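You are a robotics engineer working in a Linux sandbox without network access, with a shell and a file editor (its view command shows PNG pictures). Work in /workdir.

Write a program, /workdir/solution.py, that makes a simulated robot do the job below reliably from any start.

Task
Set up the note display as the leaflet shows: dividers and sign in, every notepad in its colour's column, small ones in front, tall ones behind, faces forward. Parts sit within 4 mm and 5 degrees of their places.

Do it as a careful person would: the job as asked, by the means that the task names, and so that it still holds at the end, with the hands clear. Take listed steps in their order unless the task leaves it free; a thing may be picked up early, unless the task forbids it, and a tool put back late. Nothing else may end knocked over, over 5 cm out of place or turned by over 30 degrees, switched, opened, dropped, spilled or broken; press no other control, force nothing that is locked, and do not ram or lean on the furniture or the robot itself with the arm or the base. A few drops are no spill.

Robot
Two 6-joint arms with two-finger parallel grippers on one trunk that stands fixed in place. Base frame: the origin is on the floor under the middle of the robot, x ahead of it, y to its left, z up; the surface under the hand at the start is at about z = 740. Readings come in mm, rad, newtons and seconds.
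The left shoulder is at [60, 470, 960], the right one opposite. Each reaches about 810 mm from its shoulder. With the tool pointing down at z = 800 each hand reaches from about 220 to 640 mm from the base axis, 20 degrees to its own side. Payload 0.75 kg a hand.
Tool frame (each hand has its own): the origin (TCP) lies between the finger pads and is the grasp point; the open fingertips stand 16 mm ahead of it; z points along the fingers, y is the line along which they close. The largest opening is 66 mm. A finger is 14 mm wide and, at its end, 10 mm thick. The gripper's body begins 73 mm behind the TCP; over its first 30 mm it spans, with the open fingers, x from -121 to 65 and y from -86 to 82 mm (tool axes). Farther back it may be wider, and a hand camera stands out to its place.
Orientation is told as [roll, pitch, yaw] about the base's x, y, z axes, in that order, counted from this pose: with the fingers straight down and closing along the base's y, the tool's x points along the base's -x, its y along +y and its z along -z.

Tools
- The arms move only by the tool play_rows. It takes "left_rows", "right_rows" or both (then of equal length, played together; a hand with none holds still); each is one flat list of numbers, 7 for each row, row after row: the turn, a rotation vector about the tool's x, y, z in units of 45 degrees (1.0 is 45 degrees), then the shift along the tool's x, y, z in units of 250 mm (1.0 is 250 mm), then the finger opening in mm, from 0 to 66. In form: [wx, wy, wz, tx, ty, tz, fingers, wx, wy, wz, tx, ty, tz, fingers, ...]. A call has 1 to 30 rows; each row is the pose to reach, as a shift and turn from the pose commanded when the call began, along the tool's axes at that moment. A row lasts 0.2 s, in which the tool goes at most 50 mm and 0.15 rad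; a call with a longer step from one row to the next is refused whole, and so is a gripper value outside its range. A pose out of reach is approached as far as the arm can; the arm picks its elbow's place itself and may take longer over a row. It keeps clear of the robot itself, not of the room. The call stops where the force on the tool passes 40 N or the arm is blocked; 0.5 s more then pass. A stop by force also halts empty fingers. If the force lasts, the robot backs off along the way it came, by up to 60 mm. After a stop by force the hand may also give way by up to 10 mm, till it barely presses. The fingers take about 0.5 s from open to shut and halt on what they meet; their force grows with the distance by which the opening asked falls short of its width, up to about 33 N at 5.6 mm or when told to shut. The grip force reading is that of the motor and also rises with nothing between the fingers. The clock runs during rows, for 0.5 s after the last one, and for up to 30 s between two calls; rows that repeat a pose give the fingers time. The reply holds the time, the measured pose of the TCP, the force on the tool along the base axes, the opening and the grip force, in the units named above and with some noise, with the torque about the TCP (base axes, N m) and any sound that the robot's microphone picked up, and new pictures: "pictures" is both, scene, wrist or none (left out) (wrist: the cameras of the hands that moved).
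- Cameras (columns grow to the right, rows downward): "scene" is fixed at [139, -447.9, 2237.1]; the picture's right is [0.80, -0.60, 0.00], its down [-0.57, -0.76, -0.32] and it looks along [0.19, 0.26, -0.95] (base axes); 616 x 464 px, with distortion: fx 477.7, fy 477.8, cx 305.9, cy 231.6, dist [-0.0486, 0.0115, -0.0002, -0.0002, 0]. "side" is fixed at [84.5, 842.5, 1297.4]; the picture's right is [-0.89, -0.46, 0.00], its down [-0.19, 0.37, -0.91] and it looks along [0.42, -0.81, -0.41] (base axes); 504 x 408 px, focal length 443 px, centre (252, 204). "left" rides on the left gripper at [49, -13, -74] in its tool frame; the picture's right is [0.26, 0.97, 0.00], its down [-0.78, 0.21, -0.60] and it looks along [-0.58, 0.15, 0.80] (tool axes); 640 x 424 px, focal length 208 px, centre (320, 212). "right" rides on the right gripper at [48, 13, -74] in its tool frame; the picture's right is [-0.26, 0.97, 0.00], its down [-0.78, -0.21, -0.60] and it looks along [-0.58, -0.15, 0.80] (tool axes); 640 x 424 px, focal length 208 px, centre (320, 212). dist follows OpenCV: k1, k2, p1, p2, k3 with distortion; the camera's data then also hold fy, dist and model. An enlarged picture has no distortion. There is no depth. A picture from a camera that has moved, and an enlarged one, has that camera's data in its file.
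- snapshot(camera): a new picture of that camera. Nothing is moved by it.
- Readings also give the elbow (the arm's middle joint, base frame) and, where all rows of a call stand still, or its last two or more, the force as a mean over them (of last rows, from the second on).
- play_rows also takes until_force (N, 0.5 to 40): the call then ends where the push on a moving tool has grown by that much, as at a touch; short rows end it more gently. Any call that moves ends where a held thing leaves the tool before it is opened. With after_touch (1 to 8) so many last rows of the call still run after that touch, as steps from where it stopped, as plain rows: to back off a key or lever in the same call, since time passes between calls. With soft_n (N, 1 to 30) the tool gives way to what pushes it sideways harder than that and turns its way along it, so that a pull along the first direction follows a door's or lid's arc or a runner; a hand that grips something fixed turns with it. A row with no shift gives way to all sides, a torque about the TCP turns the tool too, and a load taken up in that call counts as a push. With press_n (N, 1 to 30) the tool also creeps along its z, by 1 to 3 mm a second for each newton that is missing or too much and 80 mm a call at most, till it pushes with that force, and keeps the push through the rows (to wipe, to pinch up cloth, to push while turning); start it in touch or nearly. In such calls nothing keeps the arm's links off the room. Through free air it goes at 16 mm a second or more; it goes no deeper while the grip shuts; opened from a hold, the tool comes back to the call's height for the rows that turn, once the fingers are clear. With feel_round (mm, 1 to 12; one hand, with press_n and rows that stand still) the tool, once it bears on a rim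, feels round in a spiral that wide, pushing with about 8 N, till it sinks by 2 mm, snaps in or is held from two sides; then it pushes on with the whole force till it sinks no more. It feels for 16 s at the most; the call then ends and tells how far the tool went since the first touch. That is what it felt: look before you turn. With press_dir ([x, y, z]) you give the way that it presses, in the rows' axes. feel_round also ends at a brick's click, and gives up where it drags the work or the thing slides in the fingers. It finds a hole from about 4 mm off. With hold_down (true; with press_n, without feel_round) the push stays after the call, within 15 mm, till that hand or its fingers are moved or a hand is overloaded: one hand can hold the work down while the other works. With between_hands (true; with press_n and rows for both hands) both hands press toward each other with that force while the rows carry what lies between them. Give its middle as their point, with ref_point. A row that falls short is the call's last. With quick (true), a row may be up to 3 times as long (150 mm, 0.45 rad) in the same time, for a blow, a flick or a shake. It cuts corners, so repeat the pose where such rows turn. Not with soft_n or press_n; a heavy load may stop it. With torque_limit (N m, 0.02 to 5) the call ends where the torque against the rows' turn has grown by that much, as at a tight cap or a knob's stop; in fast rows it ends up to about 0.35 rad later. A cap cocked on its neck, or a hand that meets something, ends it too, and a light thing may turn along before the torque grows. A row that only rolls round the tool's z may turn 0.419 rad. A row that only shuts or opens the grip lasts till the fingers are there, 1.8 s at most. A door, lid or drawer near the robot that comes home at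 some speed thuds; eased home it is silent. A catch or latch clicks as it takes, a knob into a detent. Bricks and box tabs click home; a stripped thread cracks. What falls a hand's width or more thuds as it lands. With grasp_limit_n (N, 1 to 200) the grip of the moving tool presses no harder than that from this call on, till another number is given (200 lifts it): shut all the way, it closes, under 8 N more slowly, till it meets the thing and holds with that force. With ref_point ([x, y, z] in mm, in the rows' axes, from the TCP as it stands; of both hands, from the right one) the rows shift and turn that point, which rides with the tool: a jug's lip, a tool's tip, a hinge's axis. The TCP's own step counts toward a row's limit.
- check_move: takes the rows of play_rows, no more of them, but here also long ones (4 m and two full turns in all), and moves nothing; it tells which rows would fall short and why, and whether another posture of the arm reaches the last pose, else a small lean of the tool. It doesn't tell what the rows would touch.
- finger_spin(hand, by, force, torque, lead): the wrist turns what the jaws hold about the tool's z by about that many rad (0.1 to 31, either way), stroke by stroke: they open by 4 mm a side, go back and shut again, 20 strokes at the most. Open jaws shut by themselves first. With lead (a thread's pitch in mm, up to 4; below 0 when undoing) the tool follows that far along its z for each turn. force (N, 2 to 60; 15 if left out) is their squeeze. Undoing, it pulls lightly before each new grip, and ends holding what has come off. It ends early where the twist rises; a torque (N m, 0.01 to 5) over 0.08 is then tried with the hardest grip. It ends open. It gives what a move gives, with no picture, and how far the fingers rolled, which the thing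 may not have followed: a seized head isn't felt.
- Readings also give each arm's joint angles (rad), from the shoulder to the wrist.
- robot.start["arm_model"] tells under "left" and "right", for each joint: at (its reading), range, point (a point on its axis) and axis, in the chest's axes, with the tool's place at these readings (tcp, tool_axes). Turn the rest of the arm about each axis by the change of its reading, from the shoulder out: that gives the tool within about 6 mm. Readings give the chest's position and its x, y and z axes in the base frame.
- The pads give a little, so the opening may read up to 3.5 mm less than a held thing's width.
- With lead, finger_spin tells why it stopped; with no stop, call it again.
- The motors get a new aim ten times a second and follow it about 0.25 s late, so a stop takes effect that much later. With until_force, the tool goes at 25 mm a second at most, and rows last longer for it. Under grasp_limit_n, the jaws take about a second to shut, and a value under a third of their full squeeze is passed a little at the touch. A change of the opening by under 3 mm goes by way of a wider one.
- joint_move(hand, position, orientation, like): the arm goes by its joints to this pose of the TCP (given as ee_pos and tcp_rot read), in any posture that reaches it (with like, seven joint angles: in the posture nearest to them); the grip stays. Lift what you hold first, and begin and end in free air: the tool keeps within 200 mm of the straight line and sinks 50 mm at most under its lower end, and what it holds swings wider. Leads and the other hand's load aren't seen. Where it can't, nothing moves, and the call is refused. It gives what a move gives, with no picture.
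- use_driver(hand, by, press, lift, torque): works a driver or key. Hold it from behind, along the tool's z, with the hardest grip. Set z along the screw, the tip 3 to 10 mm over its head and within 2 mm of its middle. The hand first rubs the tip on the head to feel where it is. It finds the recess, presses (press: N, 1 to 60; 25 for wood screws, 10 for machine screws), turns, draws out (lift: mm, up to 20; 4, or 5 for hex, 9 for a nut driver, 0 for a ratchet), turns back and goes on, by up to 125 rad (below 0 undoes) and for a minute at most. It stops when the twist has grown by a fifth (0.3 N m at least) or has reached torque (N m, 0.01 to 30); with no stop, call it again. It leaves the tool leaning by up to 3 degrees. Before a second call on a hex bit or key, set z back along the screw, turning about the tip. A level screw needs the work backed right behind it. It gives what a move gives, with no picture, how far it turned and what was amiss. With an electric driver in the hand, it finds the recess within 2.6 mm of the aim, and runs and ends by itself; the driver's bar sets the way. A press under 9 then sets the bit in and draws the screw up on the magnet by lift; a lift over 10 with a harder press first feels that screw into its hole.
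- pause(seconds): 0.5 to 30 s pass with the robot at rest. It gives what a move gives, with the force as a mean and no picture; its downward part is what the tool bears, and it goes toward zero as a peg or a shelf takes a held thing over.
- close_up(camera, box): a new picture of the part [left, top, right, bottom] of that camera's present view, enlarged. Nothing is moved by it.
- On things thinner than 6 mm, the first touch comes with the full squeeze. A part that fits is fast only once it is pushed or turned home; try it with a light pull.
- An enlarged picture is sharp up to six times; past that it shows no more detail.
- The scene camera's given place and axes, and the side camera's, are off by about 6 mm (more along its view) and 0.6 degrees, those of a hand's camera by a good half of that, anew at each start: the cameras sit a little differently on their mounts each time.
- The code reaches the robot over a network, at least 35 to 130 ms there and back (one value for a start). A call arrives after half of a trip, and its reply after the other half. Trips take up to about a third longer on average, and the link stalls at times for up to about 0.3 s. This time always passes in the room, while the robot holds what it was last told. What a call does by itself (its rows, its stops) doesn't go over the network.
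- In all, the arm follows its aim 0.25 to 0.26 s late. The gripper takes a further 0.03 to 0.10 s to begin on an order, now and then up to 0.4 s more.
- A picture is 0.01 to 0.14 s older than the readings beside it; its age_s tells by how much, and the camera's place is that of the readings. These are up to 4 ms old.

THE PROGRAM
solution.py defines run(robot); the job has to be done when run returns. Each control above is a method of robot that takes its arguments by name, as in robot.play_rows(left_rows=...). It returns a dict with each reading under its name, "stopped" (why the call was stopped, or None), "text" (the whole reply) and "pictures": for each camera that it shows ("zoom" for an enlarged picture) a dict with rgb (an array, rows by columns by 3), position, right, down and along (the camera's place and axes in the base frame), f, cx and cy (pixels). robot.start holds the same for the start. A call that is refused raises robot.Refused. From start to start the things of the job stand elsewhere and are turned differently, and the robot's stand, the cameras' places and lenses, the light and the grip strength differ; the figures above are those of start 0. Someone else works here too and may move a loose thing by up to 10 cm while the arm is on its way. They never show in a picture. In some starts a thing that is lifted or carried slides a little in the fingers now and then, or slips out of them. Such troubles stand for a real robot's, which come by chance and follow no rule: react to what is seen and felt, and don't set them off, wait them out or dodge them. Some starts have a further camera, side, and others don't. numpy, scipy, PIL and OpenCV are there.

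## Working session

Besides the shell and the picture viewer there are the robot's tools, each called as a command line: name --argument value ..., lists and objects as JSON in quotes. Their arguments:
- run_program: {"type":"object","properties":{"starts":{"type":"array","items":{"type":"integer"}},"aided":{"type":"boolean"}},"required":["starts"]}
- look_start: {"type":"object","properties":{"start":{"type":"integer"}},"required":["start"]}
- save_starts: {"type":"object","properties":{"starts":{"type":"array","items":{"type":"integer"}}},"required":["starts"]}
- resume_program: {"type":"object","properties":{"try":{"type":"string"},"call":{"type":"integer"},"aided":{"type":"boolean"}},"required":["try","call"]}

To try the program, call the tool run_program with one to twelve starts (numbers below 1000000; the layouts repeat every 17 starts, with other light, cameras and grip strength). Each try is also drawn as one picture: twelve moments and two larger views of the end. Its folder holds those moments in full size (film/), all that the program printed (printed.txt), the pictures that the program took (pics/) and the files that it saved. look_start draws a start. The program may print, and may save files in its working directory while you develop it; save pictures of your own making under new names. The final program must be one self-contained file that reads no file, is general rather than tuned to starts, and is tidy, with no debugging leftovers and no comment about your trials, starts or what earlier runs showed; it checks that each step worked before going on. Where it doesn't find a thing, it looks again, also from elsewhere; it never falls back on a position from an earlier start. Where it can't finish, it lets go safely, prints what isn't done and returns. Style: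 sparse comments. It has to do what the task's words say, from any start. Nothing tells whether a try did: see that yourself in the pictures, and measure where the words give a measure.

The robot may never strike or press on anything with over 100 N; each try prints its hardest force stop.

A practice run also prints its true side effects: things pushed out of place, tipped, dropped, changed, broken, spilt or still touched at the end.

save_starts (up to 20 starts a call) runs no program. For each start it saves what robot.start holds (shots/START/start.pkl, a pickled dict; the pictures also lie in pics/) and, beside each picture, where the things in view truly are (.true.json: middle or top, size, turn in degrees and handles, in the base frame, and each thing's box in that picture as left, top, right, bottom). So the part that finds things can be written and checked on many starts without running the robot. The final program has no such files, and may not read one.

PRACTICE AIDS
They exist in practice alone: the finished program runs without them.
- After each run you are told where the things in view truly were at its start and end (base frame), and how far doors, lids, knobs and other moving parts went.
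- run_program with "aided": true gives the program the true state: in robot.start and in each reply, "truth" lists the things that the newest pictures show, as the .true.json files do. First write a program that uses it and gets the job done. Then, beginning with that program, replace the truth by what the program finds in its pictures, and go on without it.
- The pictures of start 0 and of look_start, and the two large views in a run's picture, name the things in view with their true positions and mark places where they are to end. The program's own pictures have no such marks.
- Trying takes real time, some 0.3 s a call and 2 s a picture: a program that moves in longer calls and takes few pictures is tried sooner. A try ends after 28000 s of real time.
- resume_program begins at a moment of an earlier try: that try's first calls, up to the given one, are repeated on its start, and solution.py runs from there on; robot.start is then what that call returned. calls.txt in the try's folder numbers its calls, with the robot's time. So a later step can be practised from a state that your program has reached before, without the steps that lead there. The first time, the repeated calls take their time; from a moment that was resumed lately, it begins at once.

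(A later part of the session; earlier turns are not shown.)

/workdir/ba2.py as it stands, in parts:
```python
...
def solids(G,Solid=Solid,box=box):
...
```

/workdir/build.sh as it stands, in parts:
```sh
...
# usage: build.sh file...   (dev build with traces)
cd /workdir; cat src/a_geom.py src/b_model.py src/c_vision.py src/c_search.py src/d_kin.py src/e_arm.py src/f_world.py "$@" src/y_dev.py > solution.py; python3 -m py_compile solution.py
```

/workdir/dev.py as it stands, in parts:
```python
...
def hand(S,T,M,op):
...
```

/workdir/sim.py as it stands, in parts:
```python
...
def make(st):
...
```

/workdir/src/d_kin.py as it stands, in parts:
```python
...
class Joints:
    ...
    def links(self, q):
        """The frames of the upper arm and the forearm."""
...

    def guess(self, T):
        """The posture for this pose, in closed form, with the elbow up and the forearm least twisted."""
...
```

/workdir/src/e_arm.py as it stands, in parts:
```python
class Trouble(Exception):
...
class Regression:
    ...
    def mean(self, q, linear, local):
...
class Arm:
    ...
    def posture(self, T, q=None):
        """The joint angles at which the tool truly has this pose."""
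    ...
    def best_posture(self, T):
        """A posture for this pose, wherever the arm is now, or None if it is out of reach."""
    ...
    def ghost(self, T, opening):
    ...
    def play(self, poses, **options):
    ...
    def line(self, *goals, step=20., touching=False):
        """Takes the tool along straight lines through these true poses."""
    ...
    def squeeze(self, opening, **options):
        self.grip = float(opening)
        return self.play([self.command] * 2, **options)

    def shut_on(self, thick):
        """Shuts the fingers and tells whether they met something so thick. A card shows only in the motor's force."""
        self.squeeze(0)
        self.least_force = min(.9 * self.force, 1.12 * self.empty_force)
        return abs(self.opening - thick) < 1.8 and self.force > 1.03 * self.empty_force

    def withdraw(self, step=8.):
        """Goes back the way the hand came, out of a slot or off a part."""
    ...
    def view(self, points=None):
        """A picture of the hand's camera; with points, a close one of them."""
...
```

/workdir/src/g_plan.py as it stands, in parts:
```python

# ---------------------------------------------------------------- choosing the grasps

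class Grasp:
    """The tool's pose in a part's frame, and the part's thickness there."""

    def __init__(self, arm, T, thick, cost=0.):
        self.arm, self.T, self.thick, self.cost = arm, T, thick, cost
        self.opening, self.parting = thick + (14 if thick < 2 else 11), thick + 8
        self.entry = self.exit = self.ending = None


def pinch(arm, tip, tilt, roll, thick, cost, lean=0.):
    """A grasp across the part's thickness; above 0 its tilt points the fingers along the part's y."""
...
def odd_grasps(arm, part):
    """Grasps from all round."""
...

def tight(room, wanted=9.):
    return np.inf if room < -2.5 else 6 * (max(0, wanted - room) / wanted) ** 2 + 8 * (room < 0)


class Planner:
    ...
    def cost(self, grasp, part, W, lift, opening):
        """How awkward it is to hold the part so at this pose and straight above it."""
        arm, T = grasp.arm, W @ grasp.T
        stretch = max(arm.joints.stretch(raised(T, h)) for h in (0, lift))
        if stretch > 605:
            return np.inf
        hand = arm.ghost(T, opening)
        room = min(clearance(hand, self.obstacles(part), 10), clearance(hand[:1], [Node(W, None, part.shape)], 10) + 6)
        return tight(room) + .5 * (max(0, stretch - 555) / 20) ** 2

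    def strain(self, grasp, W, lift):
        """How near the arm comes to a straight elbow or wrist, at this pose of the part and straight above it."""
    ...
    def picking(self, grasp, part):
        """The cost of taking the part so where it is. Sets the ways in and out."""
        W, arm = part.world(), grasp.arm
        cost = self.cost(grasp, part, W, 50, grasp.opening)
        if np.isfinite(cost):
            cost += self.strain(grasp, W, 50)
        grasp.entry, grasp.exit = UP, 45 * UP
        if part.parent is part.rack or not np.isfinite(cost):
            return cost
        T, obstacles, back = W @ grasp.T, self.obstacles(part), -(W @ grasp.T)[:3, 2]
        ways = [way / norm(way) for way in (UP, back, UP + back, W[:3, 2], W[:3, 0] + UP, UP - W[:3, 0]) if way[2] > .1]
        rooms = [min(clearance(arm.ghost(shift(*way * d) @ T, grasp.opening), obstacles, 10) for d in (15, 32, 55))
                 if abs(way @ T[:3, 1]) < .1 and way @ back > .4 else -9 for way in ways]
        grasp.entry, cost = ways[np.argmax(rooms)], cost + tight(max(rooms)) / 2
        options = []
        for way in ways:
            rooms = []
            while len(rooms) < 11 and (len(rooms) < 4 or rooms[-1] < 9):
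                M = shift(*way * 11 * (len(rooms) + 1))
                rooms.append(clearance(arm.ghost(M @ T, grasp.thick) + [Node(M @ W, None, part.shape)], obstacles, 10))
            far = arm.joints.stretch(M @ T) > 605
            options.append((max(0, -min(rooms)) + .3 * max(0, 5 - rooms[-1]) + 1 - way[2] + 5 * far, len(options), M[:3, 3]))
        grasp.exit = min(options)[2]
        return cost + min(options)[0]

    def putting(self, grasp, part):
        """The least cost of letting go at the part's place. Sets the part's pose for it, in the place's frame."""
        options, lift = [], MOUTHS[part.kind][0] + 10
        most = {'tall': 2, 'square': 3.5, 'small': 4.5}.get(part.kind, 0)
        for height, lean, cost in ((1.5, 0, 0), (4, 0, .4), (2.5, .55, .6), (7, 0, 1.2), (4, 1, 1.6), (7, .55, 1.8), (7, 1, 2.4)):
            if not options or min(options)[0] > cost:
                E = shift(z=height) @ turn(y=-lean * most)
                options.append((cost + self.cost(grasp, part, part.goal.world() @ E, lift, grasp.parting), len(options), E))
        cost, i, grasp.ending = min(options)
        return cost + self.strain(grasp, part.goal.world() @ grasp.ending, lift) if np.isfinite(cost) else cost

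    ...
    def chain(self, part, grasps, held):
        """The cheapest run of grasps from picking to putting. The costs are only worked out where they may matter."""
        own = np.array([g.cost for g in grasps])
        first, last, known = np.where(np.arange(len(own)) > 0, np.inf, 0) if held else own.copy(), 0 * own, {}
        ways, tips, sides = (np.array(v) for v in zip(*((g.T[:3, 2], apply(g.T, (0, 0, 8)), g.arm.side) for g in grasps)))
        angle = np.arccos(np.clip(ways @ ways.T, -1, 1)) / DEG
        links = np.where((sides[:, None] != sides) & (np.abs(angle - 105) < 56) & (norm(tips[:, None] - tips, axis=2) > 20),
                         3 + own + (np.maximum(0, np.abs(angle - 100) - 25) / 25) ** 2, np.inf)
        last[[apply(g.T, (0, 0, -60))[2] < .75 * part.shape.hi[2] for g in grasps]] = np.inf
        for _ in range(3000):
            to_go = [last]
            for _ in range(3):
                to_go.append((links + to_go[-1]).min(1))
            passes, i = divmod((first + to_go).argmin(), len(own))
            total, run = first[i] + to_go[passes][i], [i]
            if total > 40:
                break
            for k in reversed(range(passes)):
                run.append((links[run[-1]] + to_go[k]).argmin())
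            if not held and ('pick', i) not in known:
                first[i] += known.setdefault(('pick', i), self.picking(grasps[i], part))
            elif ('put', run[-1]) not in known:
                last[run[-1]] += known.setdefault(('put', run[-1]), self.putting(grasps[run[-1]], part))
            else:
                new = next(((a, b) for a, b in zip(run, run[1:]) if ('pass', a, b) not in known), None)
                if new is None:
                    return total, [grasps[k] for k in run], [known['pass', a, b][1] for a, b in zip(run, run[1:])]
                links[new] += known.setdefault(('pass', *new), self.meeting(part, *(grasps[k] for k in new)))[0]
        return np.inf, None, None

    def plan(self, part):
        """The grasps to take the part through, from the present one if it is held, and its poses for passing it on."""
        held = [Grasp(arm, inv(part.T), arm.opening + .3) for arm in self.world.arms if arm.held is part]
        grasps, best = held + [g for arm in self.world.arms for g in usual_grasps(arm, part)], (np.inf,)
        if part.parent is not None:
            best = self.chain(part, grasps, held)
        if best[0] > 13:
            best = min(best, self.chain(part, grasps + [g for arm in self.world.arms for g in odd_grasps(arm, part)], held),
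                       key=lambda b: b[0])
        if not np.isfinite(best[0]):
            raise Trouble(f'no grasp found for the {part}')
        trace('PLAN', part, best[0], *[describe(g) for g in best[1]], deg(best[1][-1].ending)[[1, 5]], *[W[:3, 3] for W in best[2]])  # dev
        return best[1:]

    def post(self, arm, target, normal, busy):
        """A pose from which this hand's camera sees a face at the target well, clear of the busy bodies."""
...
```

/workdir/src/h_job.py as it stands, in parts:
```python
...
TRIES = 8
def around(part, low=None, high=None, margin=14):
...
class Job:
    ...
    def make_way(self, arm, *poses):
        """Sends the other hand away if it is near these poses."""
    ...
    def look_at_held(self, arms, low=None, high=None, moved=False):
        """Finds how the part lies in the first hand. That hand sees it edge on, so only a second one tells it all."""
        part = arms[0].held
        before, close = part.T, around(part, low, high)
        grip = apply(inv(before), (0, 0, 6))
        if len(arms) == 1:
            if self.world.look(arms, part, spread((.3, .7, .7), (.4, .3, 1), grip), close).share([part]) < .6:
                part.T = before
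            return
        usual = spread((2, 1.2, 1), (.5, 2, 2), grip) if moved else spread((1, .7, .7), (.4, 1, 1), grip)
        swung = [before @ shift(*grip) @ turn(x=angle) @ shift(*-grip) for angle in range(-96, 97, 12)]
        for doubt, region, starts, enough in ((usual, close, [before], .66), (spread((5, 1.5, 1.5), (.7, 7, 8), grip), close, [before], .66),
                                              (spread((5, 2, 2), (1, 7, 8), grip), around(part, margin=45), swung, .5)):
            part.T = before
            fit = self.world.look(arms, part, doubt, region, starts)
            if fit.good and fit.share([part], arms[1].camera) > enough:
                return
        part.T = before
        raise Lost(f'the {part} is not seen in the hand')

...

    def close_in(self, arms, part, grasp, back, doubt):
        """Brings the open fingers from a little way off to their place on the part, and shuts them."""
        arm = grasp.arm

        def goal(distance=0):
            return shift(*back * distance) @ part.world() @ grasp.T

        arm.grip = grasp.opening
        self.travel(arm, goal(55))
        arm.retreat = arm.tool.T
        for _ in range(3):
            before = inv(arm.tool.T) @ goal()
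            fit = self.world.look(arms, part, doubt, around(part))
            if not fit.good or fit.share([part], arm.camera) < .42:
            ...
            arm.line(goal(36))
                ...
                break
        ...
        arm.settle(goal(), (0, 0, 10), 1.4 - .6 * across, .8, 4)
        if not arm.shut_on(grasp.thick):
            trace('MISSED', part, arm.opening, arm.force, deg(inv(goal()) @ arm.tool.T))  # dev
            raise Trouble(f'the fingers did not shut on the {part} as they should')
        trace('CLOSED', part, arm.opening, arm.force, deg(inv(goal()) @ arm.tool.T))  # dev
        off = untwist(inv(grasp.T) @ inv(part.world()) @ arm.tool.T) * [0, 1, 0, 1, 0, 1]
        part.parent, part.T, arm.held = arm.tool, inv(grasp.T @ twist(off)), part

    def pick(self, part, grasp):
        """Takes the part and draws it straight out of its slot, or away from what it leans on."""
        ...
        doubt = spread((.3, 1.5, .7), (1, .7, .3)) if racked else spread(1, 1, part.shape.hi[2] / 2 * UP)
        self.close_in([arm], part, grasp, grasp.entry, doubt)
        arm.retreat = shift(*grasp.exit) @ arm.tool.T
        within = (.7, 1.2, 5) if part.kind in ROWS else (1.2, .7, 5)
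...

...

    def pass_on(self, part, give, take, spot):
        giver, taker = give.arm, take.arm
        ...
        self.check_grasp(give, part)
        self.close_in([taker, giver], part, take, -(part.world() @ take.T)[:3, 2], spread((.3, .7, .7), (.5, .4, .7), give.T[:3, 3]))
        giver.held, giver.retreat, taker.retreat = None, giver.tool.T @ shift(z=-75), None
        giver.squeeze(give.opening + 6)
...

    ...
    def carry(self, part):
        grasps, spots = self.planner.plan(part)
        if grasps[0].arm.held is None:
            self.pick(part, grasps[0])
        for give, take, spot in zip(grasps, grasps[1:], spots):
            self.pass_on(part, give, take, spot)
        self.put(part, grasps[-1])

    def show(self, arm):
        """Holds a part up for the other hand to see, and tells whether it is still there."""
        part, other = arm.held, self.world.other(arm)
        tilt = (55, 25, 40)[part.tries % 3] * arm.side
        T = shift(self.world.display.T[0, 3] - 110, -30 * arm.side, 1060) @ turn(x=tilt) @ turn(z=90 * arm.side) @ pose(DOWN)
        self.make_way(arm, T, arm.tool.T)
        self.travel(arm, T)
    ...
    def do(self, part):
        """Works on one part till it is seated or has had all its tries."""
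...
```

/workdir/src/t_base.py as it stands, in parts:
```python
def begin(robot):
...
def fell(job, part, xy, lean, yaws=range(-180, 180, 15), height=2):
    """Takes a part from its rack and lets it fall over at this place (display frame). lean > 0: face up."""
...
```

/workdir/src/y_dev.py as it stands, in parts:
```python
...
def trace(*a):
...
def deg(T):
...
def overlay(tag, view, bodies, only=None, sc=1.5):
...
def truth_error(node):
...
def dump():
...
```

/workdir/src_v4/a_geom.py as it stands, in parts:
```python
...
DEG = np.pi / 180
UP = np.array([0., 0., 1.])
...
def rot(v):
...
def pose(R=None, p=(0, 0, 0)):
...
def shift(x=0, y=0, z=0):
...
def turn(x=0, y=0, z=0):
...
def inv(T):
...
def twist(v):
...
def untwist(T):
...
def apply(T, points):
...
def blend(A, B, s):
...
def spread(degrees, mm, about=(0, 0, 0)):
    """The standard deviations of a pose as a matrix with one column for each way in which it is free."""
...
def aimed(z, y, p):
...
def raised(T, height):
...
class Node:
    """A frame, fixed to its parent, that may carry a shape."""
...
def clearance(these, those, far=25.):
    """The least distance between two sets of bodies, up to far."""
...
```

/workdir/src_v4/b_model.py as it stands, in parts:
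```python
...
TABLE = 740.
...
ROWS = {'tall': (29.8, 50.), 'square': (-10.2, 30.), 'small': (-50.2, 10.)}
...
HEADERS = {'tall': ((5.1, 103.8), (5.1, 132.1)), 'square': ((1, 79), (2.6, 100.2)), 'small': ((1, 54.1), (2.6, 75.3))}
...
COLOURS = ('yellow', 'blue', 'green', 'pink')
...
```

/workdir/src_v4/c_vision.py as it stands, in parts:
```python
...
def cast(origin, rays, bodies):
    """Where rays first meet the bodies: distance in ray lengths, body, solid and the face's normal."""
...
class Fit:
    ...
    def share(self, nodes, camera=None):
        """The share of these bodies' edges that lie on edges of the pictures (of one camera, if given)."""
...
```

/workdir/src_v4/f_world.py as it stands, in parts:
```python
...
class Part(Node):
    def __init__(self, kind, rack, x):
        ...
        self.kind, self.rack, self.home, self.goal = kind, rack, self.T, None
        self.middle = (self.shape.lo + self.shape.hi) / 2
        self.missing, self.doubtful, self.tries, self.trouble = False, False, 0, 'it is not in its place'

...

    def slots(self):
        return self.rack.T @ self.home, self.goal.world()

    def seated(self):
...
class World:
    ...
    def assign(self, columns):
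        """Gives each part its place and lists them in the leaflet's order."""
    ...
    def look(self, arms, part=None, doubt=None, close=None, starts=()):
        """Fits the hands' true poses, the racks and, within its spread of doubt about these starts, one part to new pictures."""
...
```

View /workdir/v/a.png

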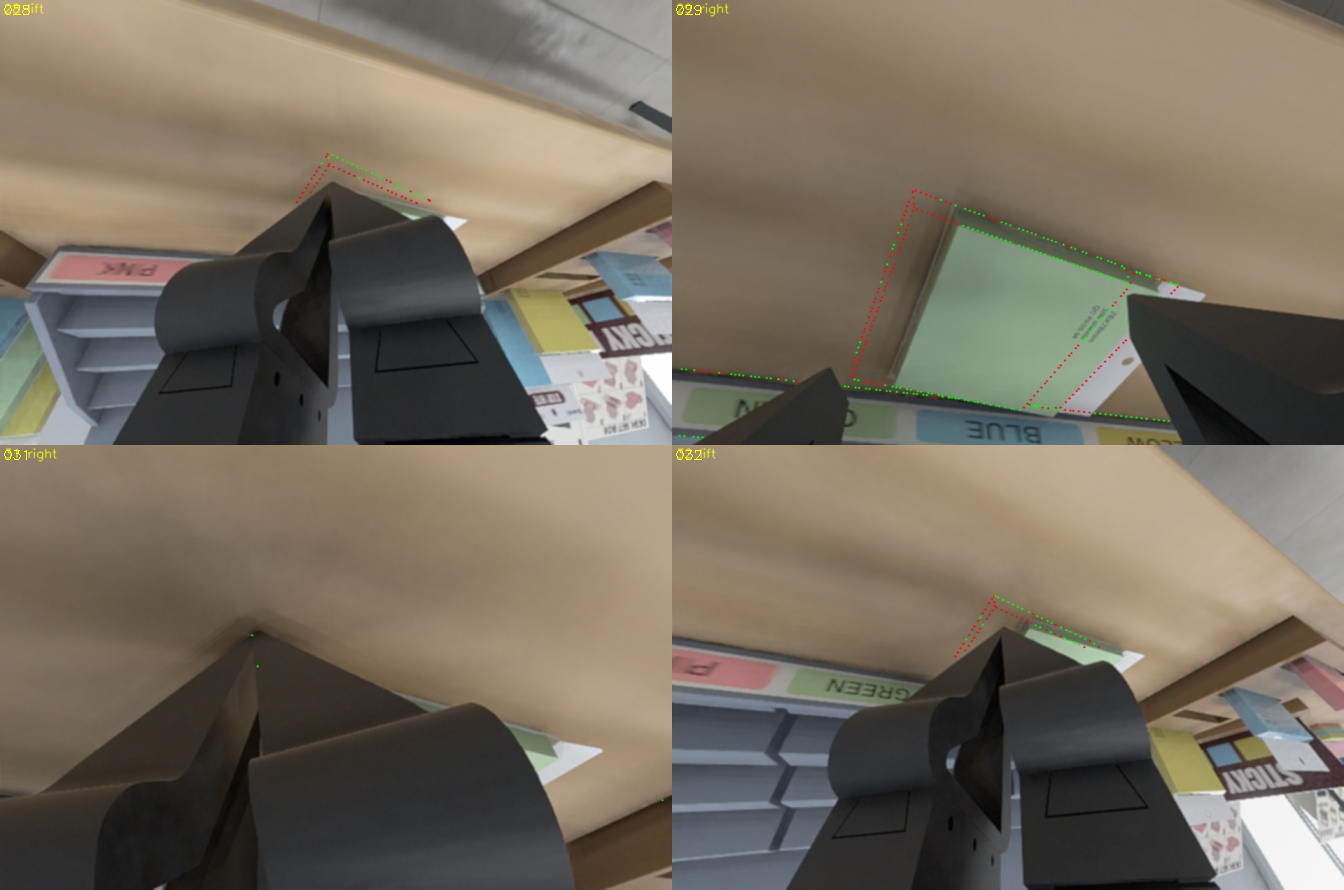

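```bash
cd /workdir
python3 - <<'E'
def sub(path, a, b):
    s=open(path).read(); assert s.count(a)==1, (path,a,s.count(a)); open(path,'w').write(s.replace(a,b))
p='src/g_plan.py'
sub(p,'''        self.entry = self.exit = self.ending = None
''','''        self.entry = self.exit = self.ending = self.scoop = None
        self.start, self.across = T, abs(T[0, 1]) < .5
''')
sub(p,'''        self.opening, self.parting = thick + (14 if thick < 2 else 11), thick + 8''','''        self.opening, self.parting = min(66, thick + (14 if thick < 2 else 11)), thick + 8''')
sub(p,'''def tight(room''','''def flat_grasps(arm, part):
    """For a part on its face or back: from above across a narrow place, and on the header for a finger to get under it."""
    up, spans, found = np.sign(part.world()[2, 0]), [], []
    if part.kind == 'small':
        spans = [((1.2, y, 26.3), 0, 51.7) for y in (-12, 12)]
    elif part.kind == 'divider':
        spans = [((-2.4 * up, -53.8, 24.8), 18.3, 55.5)]
    for (tip, tilt, width), lean, roll in itertools.product(spans, (0, -18, 18), (0, 180)):
        T = shift(*tip) @ turn(x=tilt) @ turn(z=lean) @ aimed(np.array([-up, 0, 0]), UP, (0, 0, 0)) @ turn(z=roll)
        found.append(Grasp(arm, T @ shift(z=-16 - abs(lean) / 15), width, 1 + abs(lean) / 9))
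    if part.kind in ROWS:
        (x0, z0), (x1, top) = HEADERS[part.kind]
        for tilt, roll in itertools.product(range(-90, 91, 30), (90, -90)):
            z = z0 + 7 if abs(tilt) == 90 else top - 13
            tip = x0 + (x1 - x0) * (z - z0) / (top - z0), -27 * np.sin(tilt * DEG), z
            found.append(pinch(arm, tip, tilt, roll, .5, .5 + abs(tilt) / 90, (x1 - x0) / (top - z0) / DEG))
    return found


def tight(room''')
sub(p,'''        hand = arm.ghost(T, opening)
        room = min(clearance(hand, self.obstacles(part), 10), clearance(hand[:1], [Node(W, None, part.shape)], 10) + 6)
''','''        hand, table = arm.ghost(T, opening), self.world.room[:1]
        if clearance(hand[1:], table, 0) < -1.5:
            return np.inf
        room = min(clearance(hand, [node for node in self.obstacles(part) if node not in table], 10),
                   clearance(hand[:1], table, 10) - 3, clearance(hand[:1], [Node(W, None, part.shape)], 10) + 6)
''')
sub(p,'''        grasp.entry, grasp.exit = UP, 45 * UP
        if part.parent is part.rack or not np.isfinite(cost):
            return cost
        T, obstacles, back = W @ grasp.T, self.obstacles(part), -(W @ grasp.T)[:3, 2]
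''','''        grasp.entry, grasp.exit = UP, 45 * UP
        if part.parent is part.rack:
            return cost
        if not np.isfinite(cost):
            cost, W = self.scooping(grasp, part)
            if not np.isfinite(cost):
                return cost
        T, obstacles = part.world() @ grasp.start, self.obstacles(part)
        back = -T[:3, 2]
''')
sub(p,'''                 if abs(way @ T[:3, 1]) < .1 and way @ back > .4 else -9 for way in ways]
        grasp.entry, cost = ways[np.argmax(rooms)], cost + tight(max(rooms)) / 2
        options = []
''','''                 if abs(way @ T[:3, 1]) < .1 and way @ back > .4 else -9 for way in ways]
        grasp.entry, cost = ways[np.argmax(rooms)], cost + tight(max(rooms)) / 2
        T, options = W @ grasp.T, []
''')
sub(p,'''    def putting(self''','''    def scooping(self, grasp, part):
        """The cost of getting one finger under a lying part's edge and tilting it up, and the part's pose then."""
        W = part.world()
        T = W @ grasp.T
        pitch, lower = np.arcsin(-T[2, 2]), -np.sign(T[2, 1])
        if grasp.across or abs(T[2, 0]) > .45 or not -.4 < pitch < SCOOP:
            return np.inf, W
        way, ahead = T[:3, 2] * [1, 1, 0] / np.cos(pitch), cast(apply(T, (0, 0, -30)), T[None, :3, 2], [part])[0][0]
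        edge, slope = apply(T, (0, lower * grasp.thick / 2, min(ahead, 46) - 30)), np.tan(SCOOP - .1)
        depth = min(46 - ahead, (edge[2] - TABLE - 1.5) / slope)
        if depth < 1:
            return np.inf, W
        points = apply(W, part.shape.probes)
        pivot = points[(points @ (way - 3 * UP)).argmax()]
        W = shift(*pivot) @ pose(rot(np.cross(UP, way) * (SCOOP - pitch))) @ shift(*-pivot) @ W
        R, tip = (W @ grasp.T)[:3, :3], edge + (depth + 3) * way - (1.5 + depth * slope) * UP
        under = pose(R, tip - R @ (0, lower * 34.7, 16))
        before = shift(*-way * (depth + 12)) @ under
        grasp.opening, grasp.start, grasp.scoop = 66., inv(part.world()) @ before, [inv(part.world()) @ M for M in (under, W @ grasp.T)]
        cost = max(self.cost(grasp, part, M @ inv(grasp.T), 50, opening) for M, opening in ((before, 66), (under, 66), (W @ grasp.T, 10)))
        return cost + 2 + 12 / depth + self.strain(grasp, under @ inv(grasp.T), 70) if np.isfinite(cost) else cost, W

    def sliding(self, part):
        """For a lying part: a grasp that presses on it, and its way to where it can be taken."""
        world, W = self.world, part.world()
        up, middle = np.sign(W[2, 0]), apply(W, part.centre)
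        flat = aimed(up * np.cross(UP, W[:3, 1]), W[:3, 1] * [1, 1, 0], np.r_[middle[:2], TABLE + part.half]) @ shift(*-part.centre)
        presses = [Grasp(arm, shift(*part.centre + (up * part.half, 0, 0)) @ turn(x=roll) @ turn(z=lean) @ aimed(np.array([-up, 0, 0]), UP, (0, 0, 0))
                         @ shift(z=-16 - abs(lean) / 15), 25., abs(lean) / 12)
                   for arm, roll, lean in itertools.product(world.arms, range(0, 360, 30), (0, -25, 25))]
        presses = [g for g in presses if self.cost(g, part, W, 50, g.opening) + self.strain(g, W, 50) < 12]
        others, best = [node for node in self.obstacles(part) if node is not world.room[0]], (np.inf, None, None)
        moves = [(far / 40 + abs(yaw) / 45, far * turn(z=heading)[:3, 0], yaw) for far in (0, 25, 50, 90, 140)
                 for heading in range(0, 360 if far else 1, 45) for yaw in (0, -30, 30, -60, 60, -90, 90, -130, 130)]
        for effort, by, yaw in sorted(moves, key=lambda m: m[0])[1:]:
            if effort + 6 >= best[0]:
                break
            way = [shift(*middle + s * by) @ turn(z=yaw * s * s) @ shift(*-middle) @ flat for s in np.linspace(0, 1, 9)]
            rooms = np.array([clearance([Node(M, None, part.shape)], others, 6) for M in way])
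            if rooms[-1] < 6 or (np.diff(rooms)[rooms[1:] < 2] < -.3).any() or (middle + by)[0] < world.display.T[0, 3] - 195:
                continue
            part.T = way[-1]
            cost = effort + min(g.cost + self.picking(g, part) for arm in world.arms for g in flat_grasps(arm, part))
            part.T = W
            for press in presses:
                if cost + press.cost < best[0]:
                    extra = max(self.cost(press, part, M, 50, press.opening) + self.strain(press, M, 50) for M in way[::4])
                    best = min(best, (cost + press.cost + extra / 2, press, way), key=lambda b: b[0])
        trace('SLIDING', part, best[0], *([deg(inv(best[2][0]) @ best[2][-1]), best[1].arm.hand] if best[1] else []))  # dev
        return best

    def putting(self''')
sub(p,'''            best = min(best, self.chain(part, grasps + [g for arm in self.world.arms for g in odd_grasps(arm, part)], held),
                       key=lambda b: b[0])
''','''            kinds = [odd_grasps] + [flat_grasps] * part.lying()
            grasps += [g for kind in kinds for arm in self.world.arms for g in kind(arm, part)]
            best = min(best, self.chain(part, grasps, held), key=lambda b: b[0])
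''')
sub(p,'''        last[[apply(g.T, (0, 0, -60))[2] < .75 * part.shape.hi[2] for g in grasps]] = np.inf''',
'''        last[[g.across or apply(g.T, (0, 0, -60))[2] < .75 * part.shape.hi[2] for g in grasps]] = np.inf
        links[:, [g.across for g in grasps]] = np.inf''')
sub(p,'''# ---------------------------------------------------------------- choosing the grasps

''','''# ---------------------------------------------------------------- choosing the grasps

SCOOP = 35 * DEG


''')
p='src/f_world.py'
sub(p,'''        self.middle = (self.shape.lo + self.shape.hi) / 2
''','''        self.middle, plate = (self.shape.lo + self.shape.hi) / 2, self.shape.solids[0].points
        self.centre, self.half = plate.mean(0), plate[:, 0].max()
''')
sub(p,'''    def slots(self):''','''    def lying(self):
        return self.parent is None and bool(abs(self.T[2, 0]) > .8)

    def slots(self):''')
E
grep -n "grasp.opening\|take.opening\|give.opening\|g.opening" src/*.py | cut -c1-160
```

```text
src/g_plan.py:122:        cost = self.cost(grasp, part, W, 50, grasp.opening)
src/g_plan.py:135:        rooms = [min(clearance(arm.ghost(shift(*way * d) @ T, grasp.opening), obstacles, 10) for d in (15, 32, 55))
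src/g_plan.py:167:        grasp.opening, grasp.start, grasp.scoop = 66., inv(part.world()) @ before, [inv(part.world()) @ M for M in (under, W @ grasp.T)]
src/g_plan.py:179:        presses = [g for g in presses if self.cost(g, part, W, 50, g.opening) + self.strain(g, W, 50) < 12]
src/g_plan.py:213:        a, b = give.arm.ghost(give.T, give.opening + 6), take.arm.ghost(take.T, take.opening + 6)
src/g_plan.py:232:            bodies = [Node(W, None, part.shape)] + [n for g in (give, take) for n in g.arm.ghost(W @ g.T, g.opening)]
src/h_job.py:95:        arm.grip = grasp.opening
src/h_job.py:148:        giver.squeeze(give.opening + 6)
src/t_exp.py:11:            g = Grasp(arm, T, 51.); g.opening = 66.
src/t_scan.py:57:        arm.grip = grasp.opening
src/t_scan.py:94:        giver.squeeze(give.opening + 6)
```

```bash
cd /workdir; python3 - <<'E'
def sub(path, a, b):
    s=open(path).read(); assert s.count(a)==1, (path,a,s.count(a)); open(path,'w').write(s.replace(a,b))
p='src/g_plan.py'
sub(p,'''        self.entry = self.exit = self.ending = self.scoop = None
        self.start, self.across = T, abs(T[0, 1]) < .5
''','''        self.entry = self.exit = self.ending = None
        self.across, self.steps = abs(T[0, 1]) < .5, [(T, self.opening)]
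''')
sub(p,'''        if not np.isfinite(cost):
            cost, W = self.scooping(grasp, part)
            if not np.isfinite(cost):
                return cost
        T, obstacles = part.world() @ grasp.start, self.obstacles(part)
        back = -T[:3, 2]
''','''        if grasp.across:
            grasp.steps = [(inv(W) @ raised(W @ grasp.T, h), grasp.opening) for h in (3, -1)]
        elif not np.isfinite(cost):
            cost, W = self.scooping(grasp, part)
        if not np.isfinite(cost):
            return cost
        T, opening = part.world() @ grasp.steps[0][0], grasp.steps[0][1]
        obstacles, back = self.obstacles(part), -T[:3, 2]
''')
sub(p,"clearance(arm.ghost(shift(*way * d) @ T, grasp.opening), obstacles, 10)","clearance(arm.ghost(shift(*way * d) @ T, opening), obstacles, 10)")
sub(p,"if grasp.across or abs(T[2, 0]) > .45","if abs(T[2, 0]) > .45")
sub(p,'''        grasp.opening, grasp.start, grasp.scoop = 66., inv(part.world()) @ before, [inv(part.world()) @ M for M in (under, W @ grasp.T)]
''','''        steps = [(raised(before, 3), 66), (raised(before, -1), 66), (raised(under, -1), 66)] + [
            (blend(under, W @ grasp.T, s), 66 + s * (grasp.parting - 66)) for s in (.25, .5, .75, 1)]
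        grasp.steps = [(inv(part.world()) @ M, opening) for M, opening in steps]
''')
sub(p,'''        last[[g.across or apply(g.T, (0, 0, -60))[2] < .75 * part.shape.hi[2] for g in grasps]] = np.inf
''','''        last[[g.across or apply(g.T, (0, 0, -60))[2] < .75 * part.shape.hi[2] for g in grasps]] = np.inf
        last[(np.abs(tips + 8 * ways) > part.shape.hi - 4)[:, 1:].any(1)] = np.inf
''')
sub(p,'''        if not np.isfinite(best[0]):
            raise Trouble(f'no grasp found for the {part}')
''','''        if not np.isfinite(best[0]):
            return None, None
''')
p='src/e_arm.py'
sub(p,"self.grip = float(opening)","self.grip = float(min(opening, 66))")
sub(p,"abs(self.opening - thick) < 1.8 and","abs(self.opening - thick) < 1.8 + thick / 15 and")
p='src/h_job.py'
sub(p,'''    def close_in(self, arms, part, grasp, back, doubt):
        """Brings the open fingers from a little way off to their place on the part, and shuts them."""
        arm = grasp.arm

        def goal(distance=0):
            return shift(*back * distance) @ part.world() @ grasp.T

        arm.grip = grasp.opening
''','''    def close_in(self, arms, part, steps, back, doubt):
        """Brings the fingers from a little way off to the first of these poses on the part, and then through the others."""
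        arm = arms[0]

        def goal(distance=0):
            return shift(*back * distance) @ part.world() @ steps[0][0]

        arm.grip = steps[0][1]
''')
sub(p,'''        if not arm.shut_on(grasp.thick):
            trace('MISSED', part, arm.opening, arm.force, deg(inv(goal()) @ arm.tool.T))  # dev
            raise Trouble(f'the fingers did not shut on the {part} as they should')
        trace('CLOSED', part, arm.opening, arm.force, deg(inv(goal()) @ arm.tool.T))  # dev
        off = untwist(inv(grasp.T) @ inv(part.world()) @ arm.tool.T) * [0, 1, 0, 1, 0, 1]
''','''        for T, arm.grip in steps[1:]:
            if not arm.line(part.world() @ T, step=5, touching=True):
                raise Trouble(f'the hand was stopped at the {part}')
            trace('  step', arm.opening, deg(inv(part.world() @ T) @ arm.tool.T), np.array(arm.robot.pause(seconds=.5)[arm.hand + '_ft_force']), overlay('step', arm.view(), arm.fingers, arm.fingers))  # dev

    def seize(self, part, grasp, T):
        """Shuts the fingers, which are meant to have this pose on the part as it stands."""
        arm = grasp.arm
        if not arm.shut_on(grasp.thick):
            trace('MISSED', part, arm.opening, arm.force, deg(inv(part.world() @ T) @ arm.tool.T))  # dev
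            raise Trouble(f'the fingers did not shut on the {part} as they should')
        trace('CLOSED', part, arm.opening, arm.force, deg(inv(part.world() @ T) @ arm.tool.T))  # dev
        off = untwist(inv(part.world() @ T) @ arm.tool.T) * [0, 1, 0, 1, 0, 1]
''')
sub(p,'''        self.close_in([arm], part, grasp, grasp.entry, doubt)
''','''        self.close_in([arm], part, grasp.steps, grasp.entry, doubt)
        self.seize(part, grasp, grasp.steps[-1][0])
''')
sub(p,'''        self.close_in([taker, giver], part, take, -(part.world() @ take.T)[:3, 2], spread((.3, .7, .7), (.5, .4, .7), give.T[:3, 3]))
''','''        self.close_in([taker, giver], part, [(take.T, take.opening)], -(part.world() @ take.T)[:3, 2],
                      spread((.3, .7, .7), (.5, .4, .7), give.T[:3, 3]))
        self.seize(part, take, take.T)
''')
sub(p,'''        grasps, spots = self.planner.plan(part)
        if grasps[0].arm.held is None:
            self.pick(part, grasps[0])
        for give''','''        grasps, spots = self.planner.plan(part)
        if grasps is None and part.lying():
            self.slide(part)
            grasps, spots = self.planner.plan(part)
        if grasps and grasps[0].arm.held is None:
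            self.pick(part, grasps[0])
            if len(grasps[0].steps) > 1:
                if not self.show(grasps[0].arm):
                    raise Trouble(f'the {part} slipped out of the fingers')
                grasps, spots = self.planner.plan(part)
        if grasps is None:
            raise Trouble(f'no grasp found for the {part}')
        for give''')
sub(p,'''    def pass_on(self''','''    def slide(self, part):
        """Presses on a lying part and slides it to where it can be taken."""
        press, way = self.planner.sliding(part)
        if press is None:
            part.tries = TRIES
            raise Trouble(f'the {part} lies where the fingers cannot take it')
        arm, W = press.arm, part.world()
        self.make_way(arm, W, arm.tool.T)
        steps = [(inv(W) @ raised(M @ press.T, h), press.opening) for M, h in [(W, 4), (W, -4)] + [(M, -4) for M in way[2::2]]]
        self.close_in([arm], part, steps, UP, spread(1, 1, part.middle))
        part.T, arm.retreat = way[-1], raised(arm.tool.T, 60)
        arm.withdraw()
        arm.squeeze(66)
        fit = self.world.look([arm], part, spread((6, 1, 1), (1, 7, 7), part.centre), around(part, margin=30), [W] + way[1:])
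        trace('SLID', fit.share([part]), deg(inv(way[-1]) @ part.T), truth_error(part))  # dev
        if fit.share([part]) < .55:
            raise Trouble(f'the {part} did not slide as it should')

    def pass_on(self''')
sub(p,'''        grip = apply(inv(before), (0, 0, 6))
        if len(arms) == 1:
''','''        grip, axis = apply(inv(before), (0, 0, 6)), before[1, :3]
        if len(arms) == 1:
''')
sub(p,'''before @ shift(*grip) @ turn(x=angle) @ shift(*-grip)''','''before @ shift(*grip) @ turn(*axis * angle) @ shift(*-grip)''')
p='src/g_plan.py'
sub(p,'''        return best

    def putting''','''        return best[1:]

    def putting''')
E
cat > src/t_exp.py <<'E'


def run(robot):
    job, world, order = begin(robot)
    try:
        for part, xy, lean in ((world.parts[2], (-150, 20), -45), (order[0], (-150, -60), 45)):
            fell(job, part, xy, lean)
            job.do(part)
            print(part, part.seated(), part.tries)
    except Trouble as t:
        print('TROUBLE', t)
    dump()
E
./build.sh src/g_plan.py src/h_job.py src/t_base.py src/t_exp.py; python3 chk.py
cat > sim3.py <<'E'
"""offline: plans for parts lying flat at random free places"""
import sys; argv=sys.argv; sys.argv=argv[:1]; __name__='x'
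exec(open('/workdir/sim.py').read())
rng=np.random.default_rng(int(argv[1]))
for n in range(int(argv[2])):
    st=rng.integers(17); w=make(st); P=Planner(w); order=w.assign(COLOURS); k=rng.integers(15); part=order[k]
    for p in order[:k]: p.parent,p.T=p.goal,np.eye(4)
    c=part.world()[:2,3]; part.parent=None
    while True:
        up=rng.choice([-90,90]); xy=c+rng.normal(size=2)*70
        part.T=shift(*xy,TABLE+part.half)@turn(z=rng.uniform(0,360))@turn(y=up)@shift(*-part.centre)
        if xy[0]>w.display.T[0,3]-200 and clearance([part],[o for o in P.obstacles(part) if o is not w.room[0]])>0.5: break
    if part.kind=='tall' and up==90: continue
    print('--',st,part.kind,'face up' if up==90 else 'face down',(xy-w.display.T[:2,3]).round()); t=time.time()
    gs,spots=P.plan(part)
    if gs is None:
        t1=time.time(); press,way=P.sliding(part)
        if press: part.T=way[-1]; P.plan(part)
    print('   t',round(time.time()-t,1))
E
timeout 550 python3 sim3.py 0 12 2>&1 | cut -c1-150
```

```text
unused globals {'pad_shape', 'T00', 'run'}
unused methods {'__getattr__', '__str__'}
unread attrs {'source'}
-- 14 square face up [-196.  252.]
SLIDING green square notepad inf
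   t 2.3
-- 14 divider face up [-149. -375.]
PLAN divider 12.14 |r tilt 180 lean 90 roll 0 th 55.5 at [2, -54, 25] |l tilt -100 lean 0 roll -1 th 4.9 at [0, 46, 45] |r tilt 15 lean 0 roll -1 th 4
<string>:98: RuntimeWarning: divide by zero encountered in divide
   t 0.3
-- 12 tall face down [-198.  177.]
PLAN blue tall notepad 15.44 |r tilt -90 lean 0 roll 1 th 0.5 at [5, 27, 111] |l tilt 160 lean 0 roll -1 th 9.2 at [0, -11, 22] |r tilt 40 lean 0 roll
   t 1.8
-- 3 tall face down [ 149. -361.]
SLIDING green tall notepad inf
   t 13.7
-- 5 small face down [-128. -437.]
PLAN green small notepad 9.71 |r tilt 180 lean -90 roll 0 th 51.7 at [1, -12, 26] |l tilt -100 lean 0 roll 1 th 9.2 at [0, 16, 23] |r tilt 0 lean -4 r
   t 4.7
-- 4 small face down [-160. -137.]
PLAN green small notepad 9.71 |r tilt 180 lean -90 roll 0 th 51.7 at [1, -12, 26] |l tilt -100 lean 0 roll 1 th 9.2 at [0, 16, 23] |r tilt 0 lean -4 r
   t 5.6
-- 11 small face down [-130.  139.]
PLAN blue small notepad 12.91 |l tilt 180 lean -90 roll 0 th 51.7 at [1, 12, 26] |r tilt 10 lean -4 roll 1 th 0.5 at [1, -20, 58] [-4.5, 4.0] [428.4, 
   t 5.4
-- 9 small face down [-179.  121.]
PLAN blue small notepad 6.49 |r tilt 10 lean -4 roll -1 th 0.5 at [1, -10, 58] [-4.5, 4.0]
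   t 5.3
-- 12 square face down [-178. -281.]
PLAN pink square notepad 6.64 |r tilt -20 lean -4 roll -1 th 0.5 at [1, 0, 84] [-3.5, 4.0]
   t 1.8
-- 5 tall face down [-121.  159.]
PLAN blue tall notepad 11.7 |r tilt -20 lean 0 roll 1 th 0.5 at [5, -20, 109] |l tilt -100 lean 0 roll -1 th 9.2 at [0, 16, 48] |r tilt 20 lean 0 roll
   t 2.0
-- 16 small face up [-196. -401.]
PLAN yellow small notepad 6.03 |r tilt 180 lean 90 roll 0 th 51.7 at [1, -12, 26] |l tilt -60 lean -2 roll 1 th 0.5 at [2, 23, 62] [0.0, 1.5] [389.4, 
   t 2.4
-- 6 tall face down [128. -77.]
SLIDING yellow tall notepad inf
   t 7.6
```

run_program --starts '[0]' --aided true

```text
start 0: the program ran to its end; ended at 817 s after 501 calls; force stops 1, the hardest at 41 N; side effects: none; picture: runs/025_start0/film.png
truly, at the start (base frame, mm): small bagged notepad middle [330.0, 160.0, 784.0], turned -90.0 degrees; small bagged notepad middle [370.0, 160.0, 784.0], turned -90.0 degrees; square bagged notepad middle [410.0, 160.0, 796.0], turned -90.0 degrees; square bagged notepad middle [450.0, 160.0, 796.0], turned -90.0 degrees; tall bagged notepad middle [490.0, 160.0, 812.0], turned -90.0 degrees; tall bagged notepad middle [530.0, 160.0, 812.0], turned -90.0 degrees; small bagged notepad middle [385.0, -340.0, 784.0], turned -90.0 degrees; small bagged notepad middle [425.0, -340.0, 784.0], turned -90.0 degrees; square bagged notepad middle [465.0, -340.0, 796.0], turned -90.0 degrees; square bagged notepad middle [505.0, -340.0, 796.0], turned -90.0 degrees; tall bagged notepad middle [545.0, -340.0, 812.0], turned -90.0 degrees; tall bagged notepad middle [585.0, -340.0, 812.0], turned -90.0 degrees; display divider middle [464.0, -468.0, 805.0], turned -89.0 degrees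; display divider middle [464.0, -498.0, 805.0], turned -89.0 degrees; display divider middle [465.0, -528.0, 805.0], turned -89.0 degrees; header sign middle [480.0, 282.0, 788.0], turned -14.0 degrees
truly, at the end (base frame, mm): small bagged notepad middle [330.0, 160.0, 784.0], turned -90.0 degrees; small bagged notepad middle [370.0, 160.0, 784.0], turned -90.0 degrees; square bagged notepad middle [375.0, -75.0, 745.0], turned -179.0 degrees; square bagged notepad middle [450.0, 160.0, 796.0], turned -90.0 degrees; tall bagged notepad middle [490.0, 160.0, 812.0], turned -90.0 degrees; tall bagged notepad middle [530.0, 160.0, 812.0], turned -90.0 degrees; small bagged notepad middle [385.0, -340.0, 784.0], turned -90.0 degrees; small bagged notepad middle [425.0, -340.0, 784.0], turned -90.0 degrees; square bagged notepad middle [465.0, -340.0, 796.0], turned -90.0 degrees; square bagged notepad middle [505.0, -340.0, 796.0], turned -90.0 degrees; tall bagged notepad middle [545.0, -340.0, 812.0], turned -90.0 degrees; tall bagged notepad middle [585.0, -340.0, 812.0], turned -90.0 degrees; display divider middle [390.0, -145.0, 750.0], turned 91.0 degrees; display divider middle [464.0, -498.0, 805.0], turned -89.0 degrees; display divider middle [465.0, -528.0, 805.0], turned -89.0 degrees; header sign middle [480.0, 282.0, 788.0], turned -14.0 degrees
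green square notepad False 8
divider False 8
```

```bash
cd /workdir; cat > tf.sh <<'E'
#!/bin/bash
# usage: tf.sh run start pattern [max lines] [width]  -> matching trace lines
grep -E "$3" runs/$1_start$2/trace.txt | sed 's/ notepad//; s/-0\.0\b/0/g; s/\b0\.0\b/0/g; s/\.0\b//g; s/\b0\./\./g; s/, / /g; s/[()]//g; s/'"'"'//g' | cut -c1-${5:-130} | head -${4:-40}
E
chmod +x tf.sh; ./tf.sh 025 0 '^(PLAN|TROUBLE|FOUND|MISSED|CLOSED|STOPPED|SLID|SHORT|  step|FELLED)' 16; echo ...; ./tf.sh 025 0 '^(PLAN|TROUBLE|FOUND|MISSED|CLOSED|STOPPED|SLID|SHORT|FELLED)' 90 110 | tail -n +9 | grep -v FOUND.green | awk 'NR<6 || /divider|STOP/' | head -20
```

```text
CLOSED green square .4 33.3 [-.4 .1 -.1 .4 -.1 .8]
FELLED green square .65 [-35.2 -35.2 -84.9 383.5 -112.6 747]
FOUND green square 1.78 astray [-68.7 -69.2 -68.5 383.1 -117.1 745.3] T[-1 .2 .5]
PLAN green square 8.34 |r tilt 60 lean -2 roll -1 th .5 at [2 -20 86] [-3.5 4]
TROUBLE the place is out of reach [0 65.7 .1 66] [383.1 -117.1 745.3] call 86
FOUND green square 1.78 astray [-68.8 -69.1 -68.4 382.9 -117 745.6] T[-1.2 .2 .8]
PLAN green square 8.27 |r tilt 60 lean -2 roll -1 th .5 at [2 -20 86] [-3.5 4]
TROUBLE the place is out of reach [.1 65.7 .1 66] [382.9 -117 745.6] call 109
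FOUND green square 1.77 astray [-68.8 -69 -68.4 382.8 -117 745.6] T[-1.3 .2 .9]
PLAN green square 8.29 |r tilt 60 lean -2 roll -1 th .5 at [2 -20 86] [-3.5 4]
TROUBLE the place is out of reach [.1 65.7 .1 66] [382.8 -117 745.6] call 132
FOUND green square 1.78 astray [-68.8 -69.1 -68.5 382.9 -117 745.5] T[-1.2 .2 .7]
PLAN green square 8.29 |r tilt 60 lean -2 roll -1 th .5 at [2 -20 86] [-3.5 4]
TROUBLE the place is out of reach [.1 65.7 0 66] [382.9 -117 745.5] call 155
FOUND green square 1.78 astray [-68.8 -69.2 -68.5 382.9 -117 745.6] T[-1.2 .2 .7]
PLAN green square 8.29 |r tilt 60 lean -2 roll -1 th .5 at [2 -20 86] [-3.5 4]
...
PLAN green square 8.29 |r tilt 60 lean -2 roll -1 th .5 at [2 -20 86] [-3.5 4]
TROUBLE the place is out of reach [.1 65.7 .1 66] [382.8 -117 745.6] call 132
PLAN green square 8.29 |r tilt 60 lean -2 roll -1 th .5 at [2 -20 86] [-3.5 4]
TROUBLE the place is out of reach [.1 65.7 0 66] [382.9 -117 745.5] call 155
PLAN green square 8.29 |r tilt 60 lean -2 roll -1 th .5 at [2 -20 86] [-3.5 4]
CLOSED divider 4.2 33 [.2 .4 -.1 1 .6 .7]
FELLED divider 1.37 [-68.9 0 166.3 441.8 -142.3 747]
FOUND divider 1.59 astray [-124 -7.1 123.8 455.3 -137.1 750.8] T[-2.1 -.2 .6]
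PLAN divider 14.12 |r tilt 40 lean 0 roll 1 th 4.9 at [0 37 90] |l tilt 160 lean 0 roll -1 th 4.9 at [0 -10 21
FOUND divider 1.61 astray [-124 -7 123.8 455.3 -137.1 750.8] T[-2.2 -.2 .7]
PLAN divider 14.07 |r tilt 40 lean 0 roll 1 th 4.9 at [0 37 90] |l tilt 160 lean 0 roll -1 th 4.9 at [0 -10 21
FOUND divider 1.6 astray [-124 -7 123.8 455.3 -137.1 750.8] T[-2.2 -.1 .7]
PLAN divider 14.08 |r tilt 40 lean 0 roll 1 th 4.9 at [0 37 90] |l tilt 160 lean 0 roll -1 th 4.9 at [0 -10 21
FOUND divider 1.59 astray [-124 -7 123.8 455.3 -137.1 750.8] T[-2.1 -.1 .7]
PLAN divider 14.11 |r tilt 40 lean 0 roll 1 th 4.9 at [0 37 90] |l tilt 160 lean 0 roll -1 th 4.9 at [0 -10 21
FOUND divider 1.6 astray [-124 -7 123.8 455.3 -137.1 750.8] T[-2.2 -.1 .6]
PLAN divider 14.11 |r tilt 40 lean 0 roll 1 th 4.9 at [0 37 90] |l tilt 160 lean 0 roll -1 th 4.9 at [0 -10 21
FOUND divider 1.59 astray [-123.9 -7 123.8 455.3 -137.1 750.8] T[-2.2 -.1 .7]
PLAN divider 14.06 |r tilt 40 lean 0 roll 1 th 4.9 at [0 37 90] |l tilt 160 lean 0 roll -1 th 4.9 at [0 -10 21
FOUND divider 1.6 astray [-124 -7.1 123.8 455.3 -137.1 750.8] T[-2.2 -.1 .7]
```

```bash
cd /workdir; ./tf.sh 025 0 '^(TROUBLE|STOPPED|SHORT|REFUSED)' 30 | tail -n +8 | head -4; n=$(grep -n 'PLAN divider' runs/025_start0/trace.txt | head -1 | cut -d: -f1); sed -n "$n,$((n+5))p" runs/025_start0/trace.txt | cut -c1-200
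python3 - <<'E'
import sys; sys.argv=['x']; __name__='x'
exec(open('/workdir/sim.py').read())
w=make(0); P=Planner(w); order=w.assign(COLOURS); part=w.parts[2]; part.parent=None
part.T=twist(np.r_[np.array([-68.7,-69.2,-68.5])*DEG,383.1,-117.1,745.3])
gs,sp=P.plan(part); g=gs[0]; a=g.arm
T=part.world()@g.steps[0][0]; print(g.entry)
for d in (0,20,55):
    M=shift(*g.entry*d)@T; q=a.posture(M,a.joints.guess(M)); print(M[:3,3].round(),M[:3,2].round(2),q.round(2), a.best_posture(M) is not None)
E
```

```text
TROUBLE the place is out of reach [0 65.7 .2 66] [382.8 -117 745.7] call 247
SHORT right [-3.6 15.5 -.9 1.1 -11.3 -6.2] [1.3 .7 1.7 -.9 1.3 .9] ["right hand out of reach approached as far as the arm can: row
REFUSED it found no way there; nothing moved
SHORT right [-1.1 7.5 .2 1.6 -3.7 -1.8] [1.3 .7 1.7 -.9 1.4 .9] ["right hand out of reach approached as far as the arm can: row 3 
PLAN divider 14.12 |r tilt 40 lean 0 roll 1 th 4.9 at [0, 37, 90] |l tilt 160 lean 0 roll -1 th 4.9 at [0, -10, 21] |r tilt 55 lean 0 roll -1 th 4.8 at [0, 8, 77] [0.0, 1.5] [433.5, -7.9, 999.8] [433.
  route right 2.0 0 2.0 2 [25.0, 12.1]
SHORT right [-3.6, 15.5, -0.9, 1.1, -11.3, -6.2] [1.3, 0.7, 1.7, -0.9, 1.3, 0.9] ["right hand out of reach, approached as far as the arm can: row 20 (row 20: the arm would meet the robot's body; short
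REFUSED it found no way there; nothing moved
  route right 2.0 0 2.0 2 [16.8, 12.1]
SHORT right [-1.1, 7.5, 0.2, 1.6, -3.7, -1.8] [1.3, 0.7, 1.7, -0.9, 1.4, 0.9] ["right hand out of reach, approached as far as the arm can: row 3 (row 3: the arm would meet the robot's body; short by 5
PLAN green square notepad 12.4 |r tilt 60 lean -2 roll 1 th 0.5 at [2, 20, 86] |l tilt 140 lean 0 roll -1 th 9.2 at [0, -18, 18] |r tilt 20 lean -4 roll -1 th 0.5 at [1, -10, 84] [0.0, 1.5] [424.5, 71.0, 983.0] [422.1, -12.2, 954.7]
[0.05550499 0.96107911 0.27064023]
[374. -18. 781.] [ 0.72 -0.4  -0.57] [ 1.26  1.11  0.96 -0.95  1.44 -2.56] True
[375.   1. 786.] [ 0.72 -0.4  -0.57] [ 1.27  1.19  0.78 -0.93  1.5  -2.64] False
[377.  35. 795.] [ 0.72 -0.4  -0.57] [ 1.28  1.4   0.31 -0.93  1.67 -2.83] False
```

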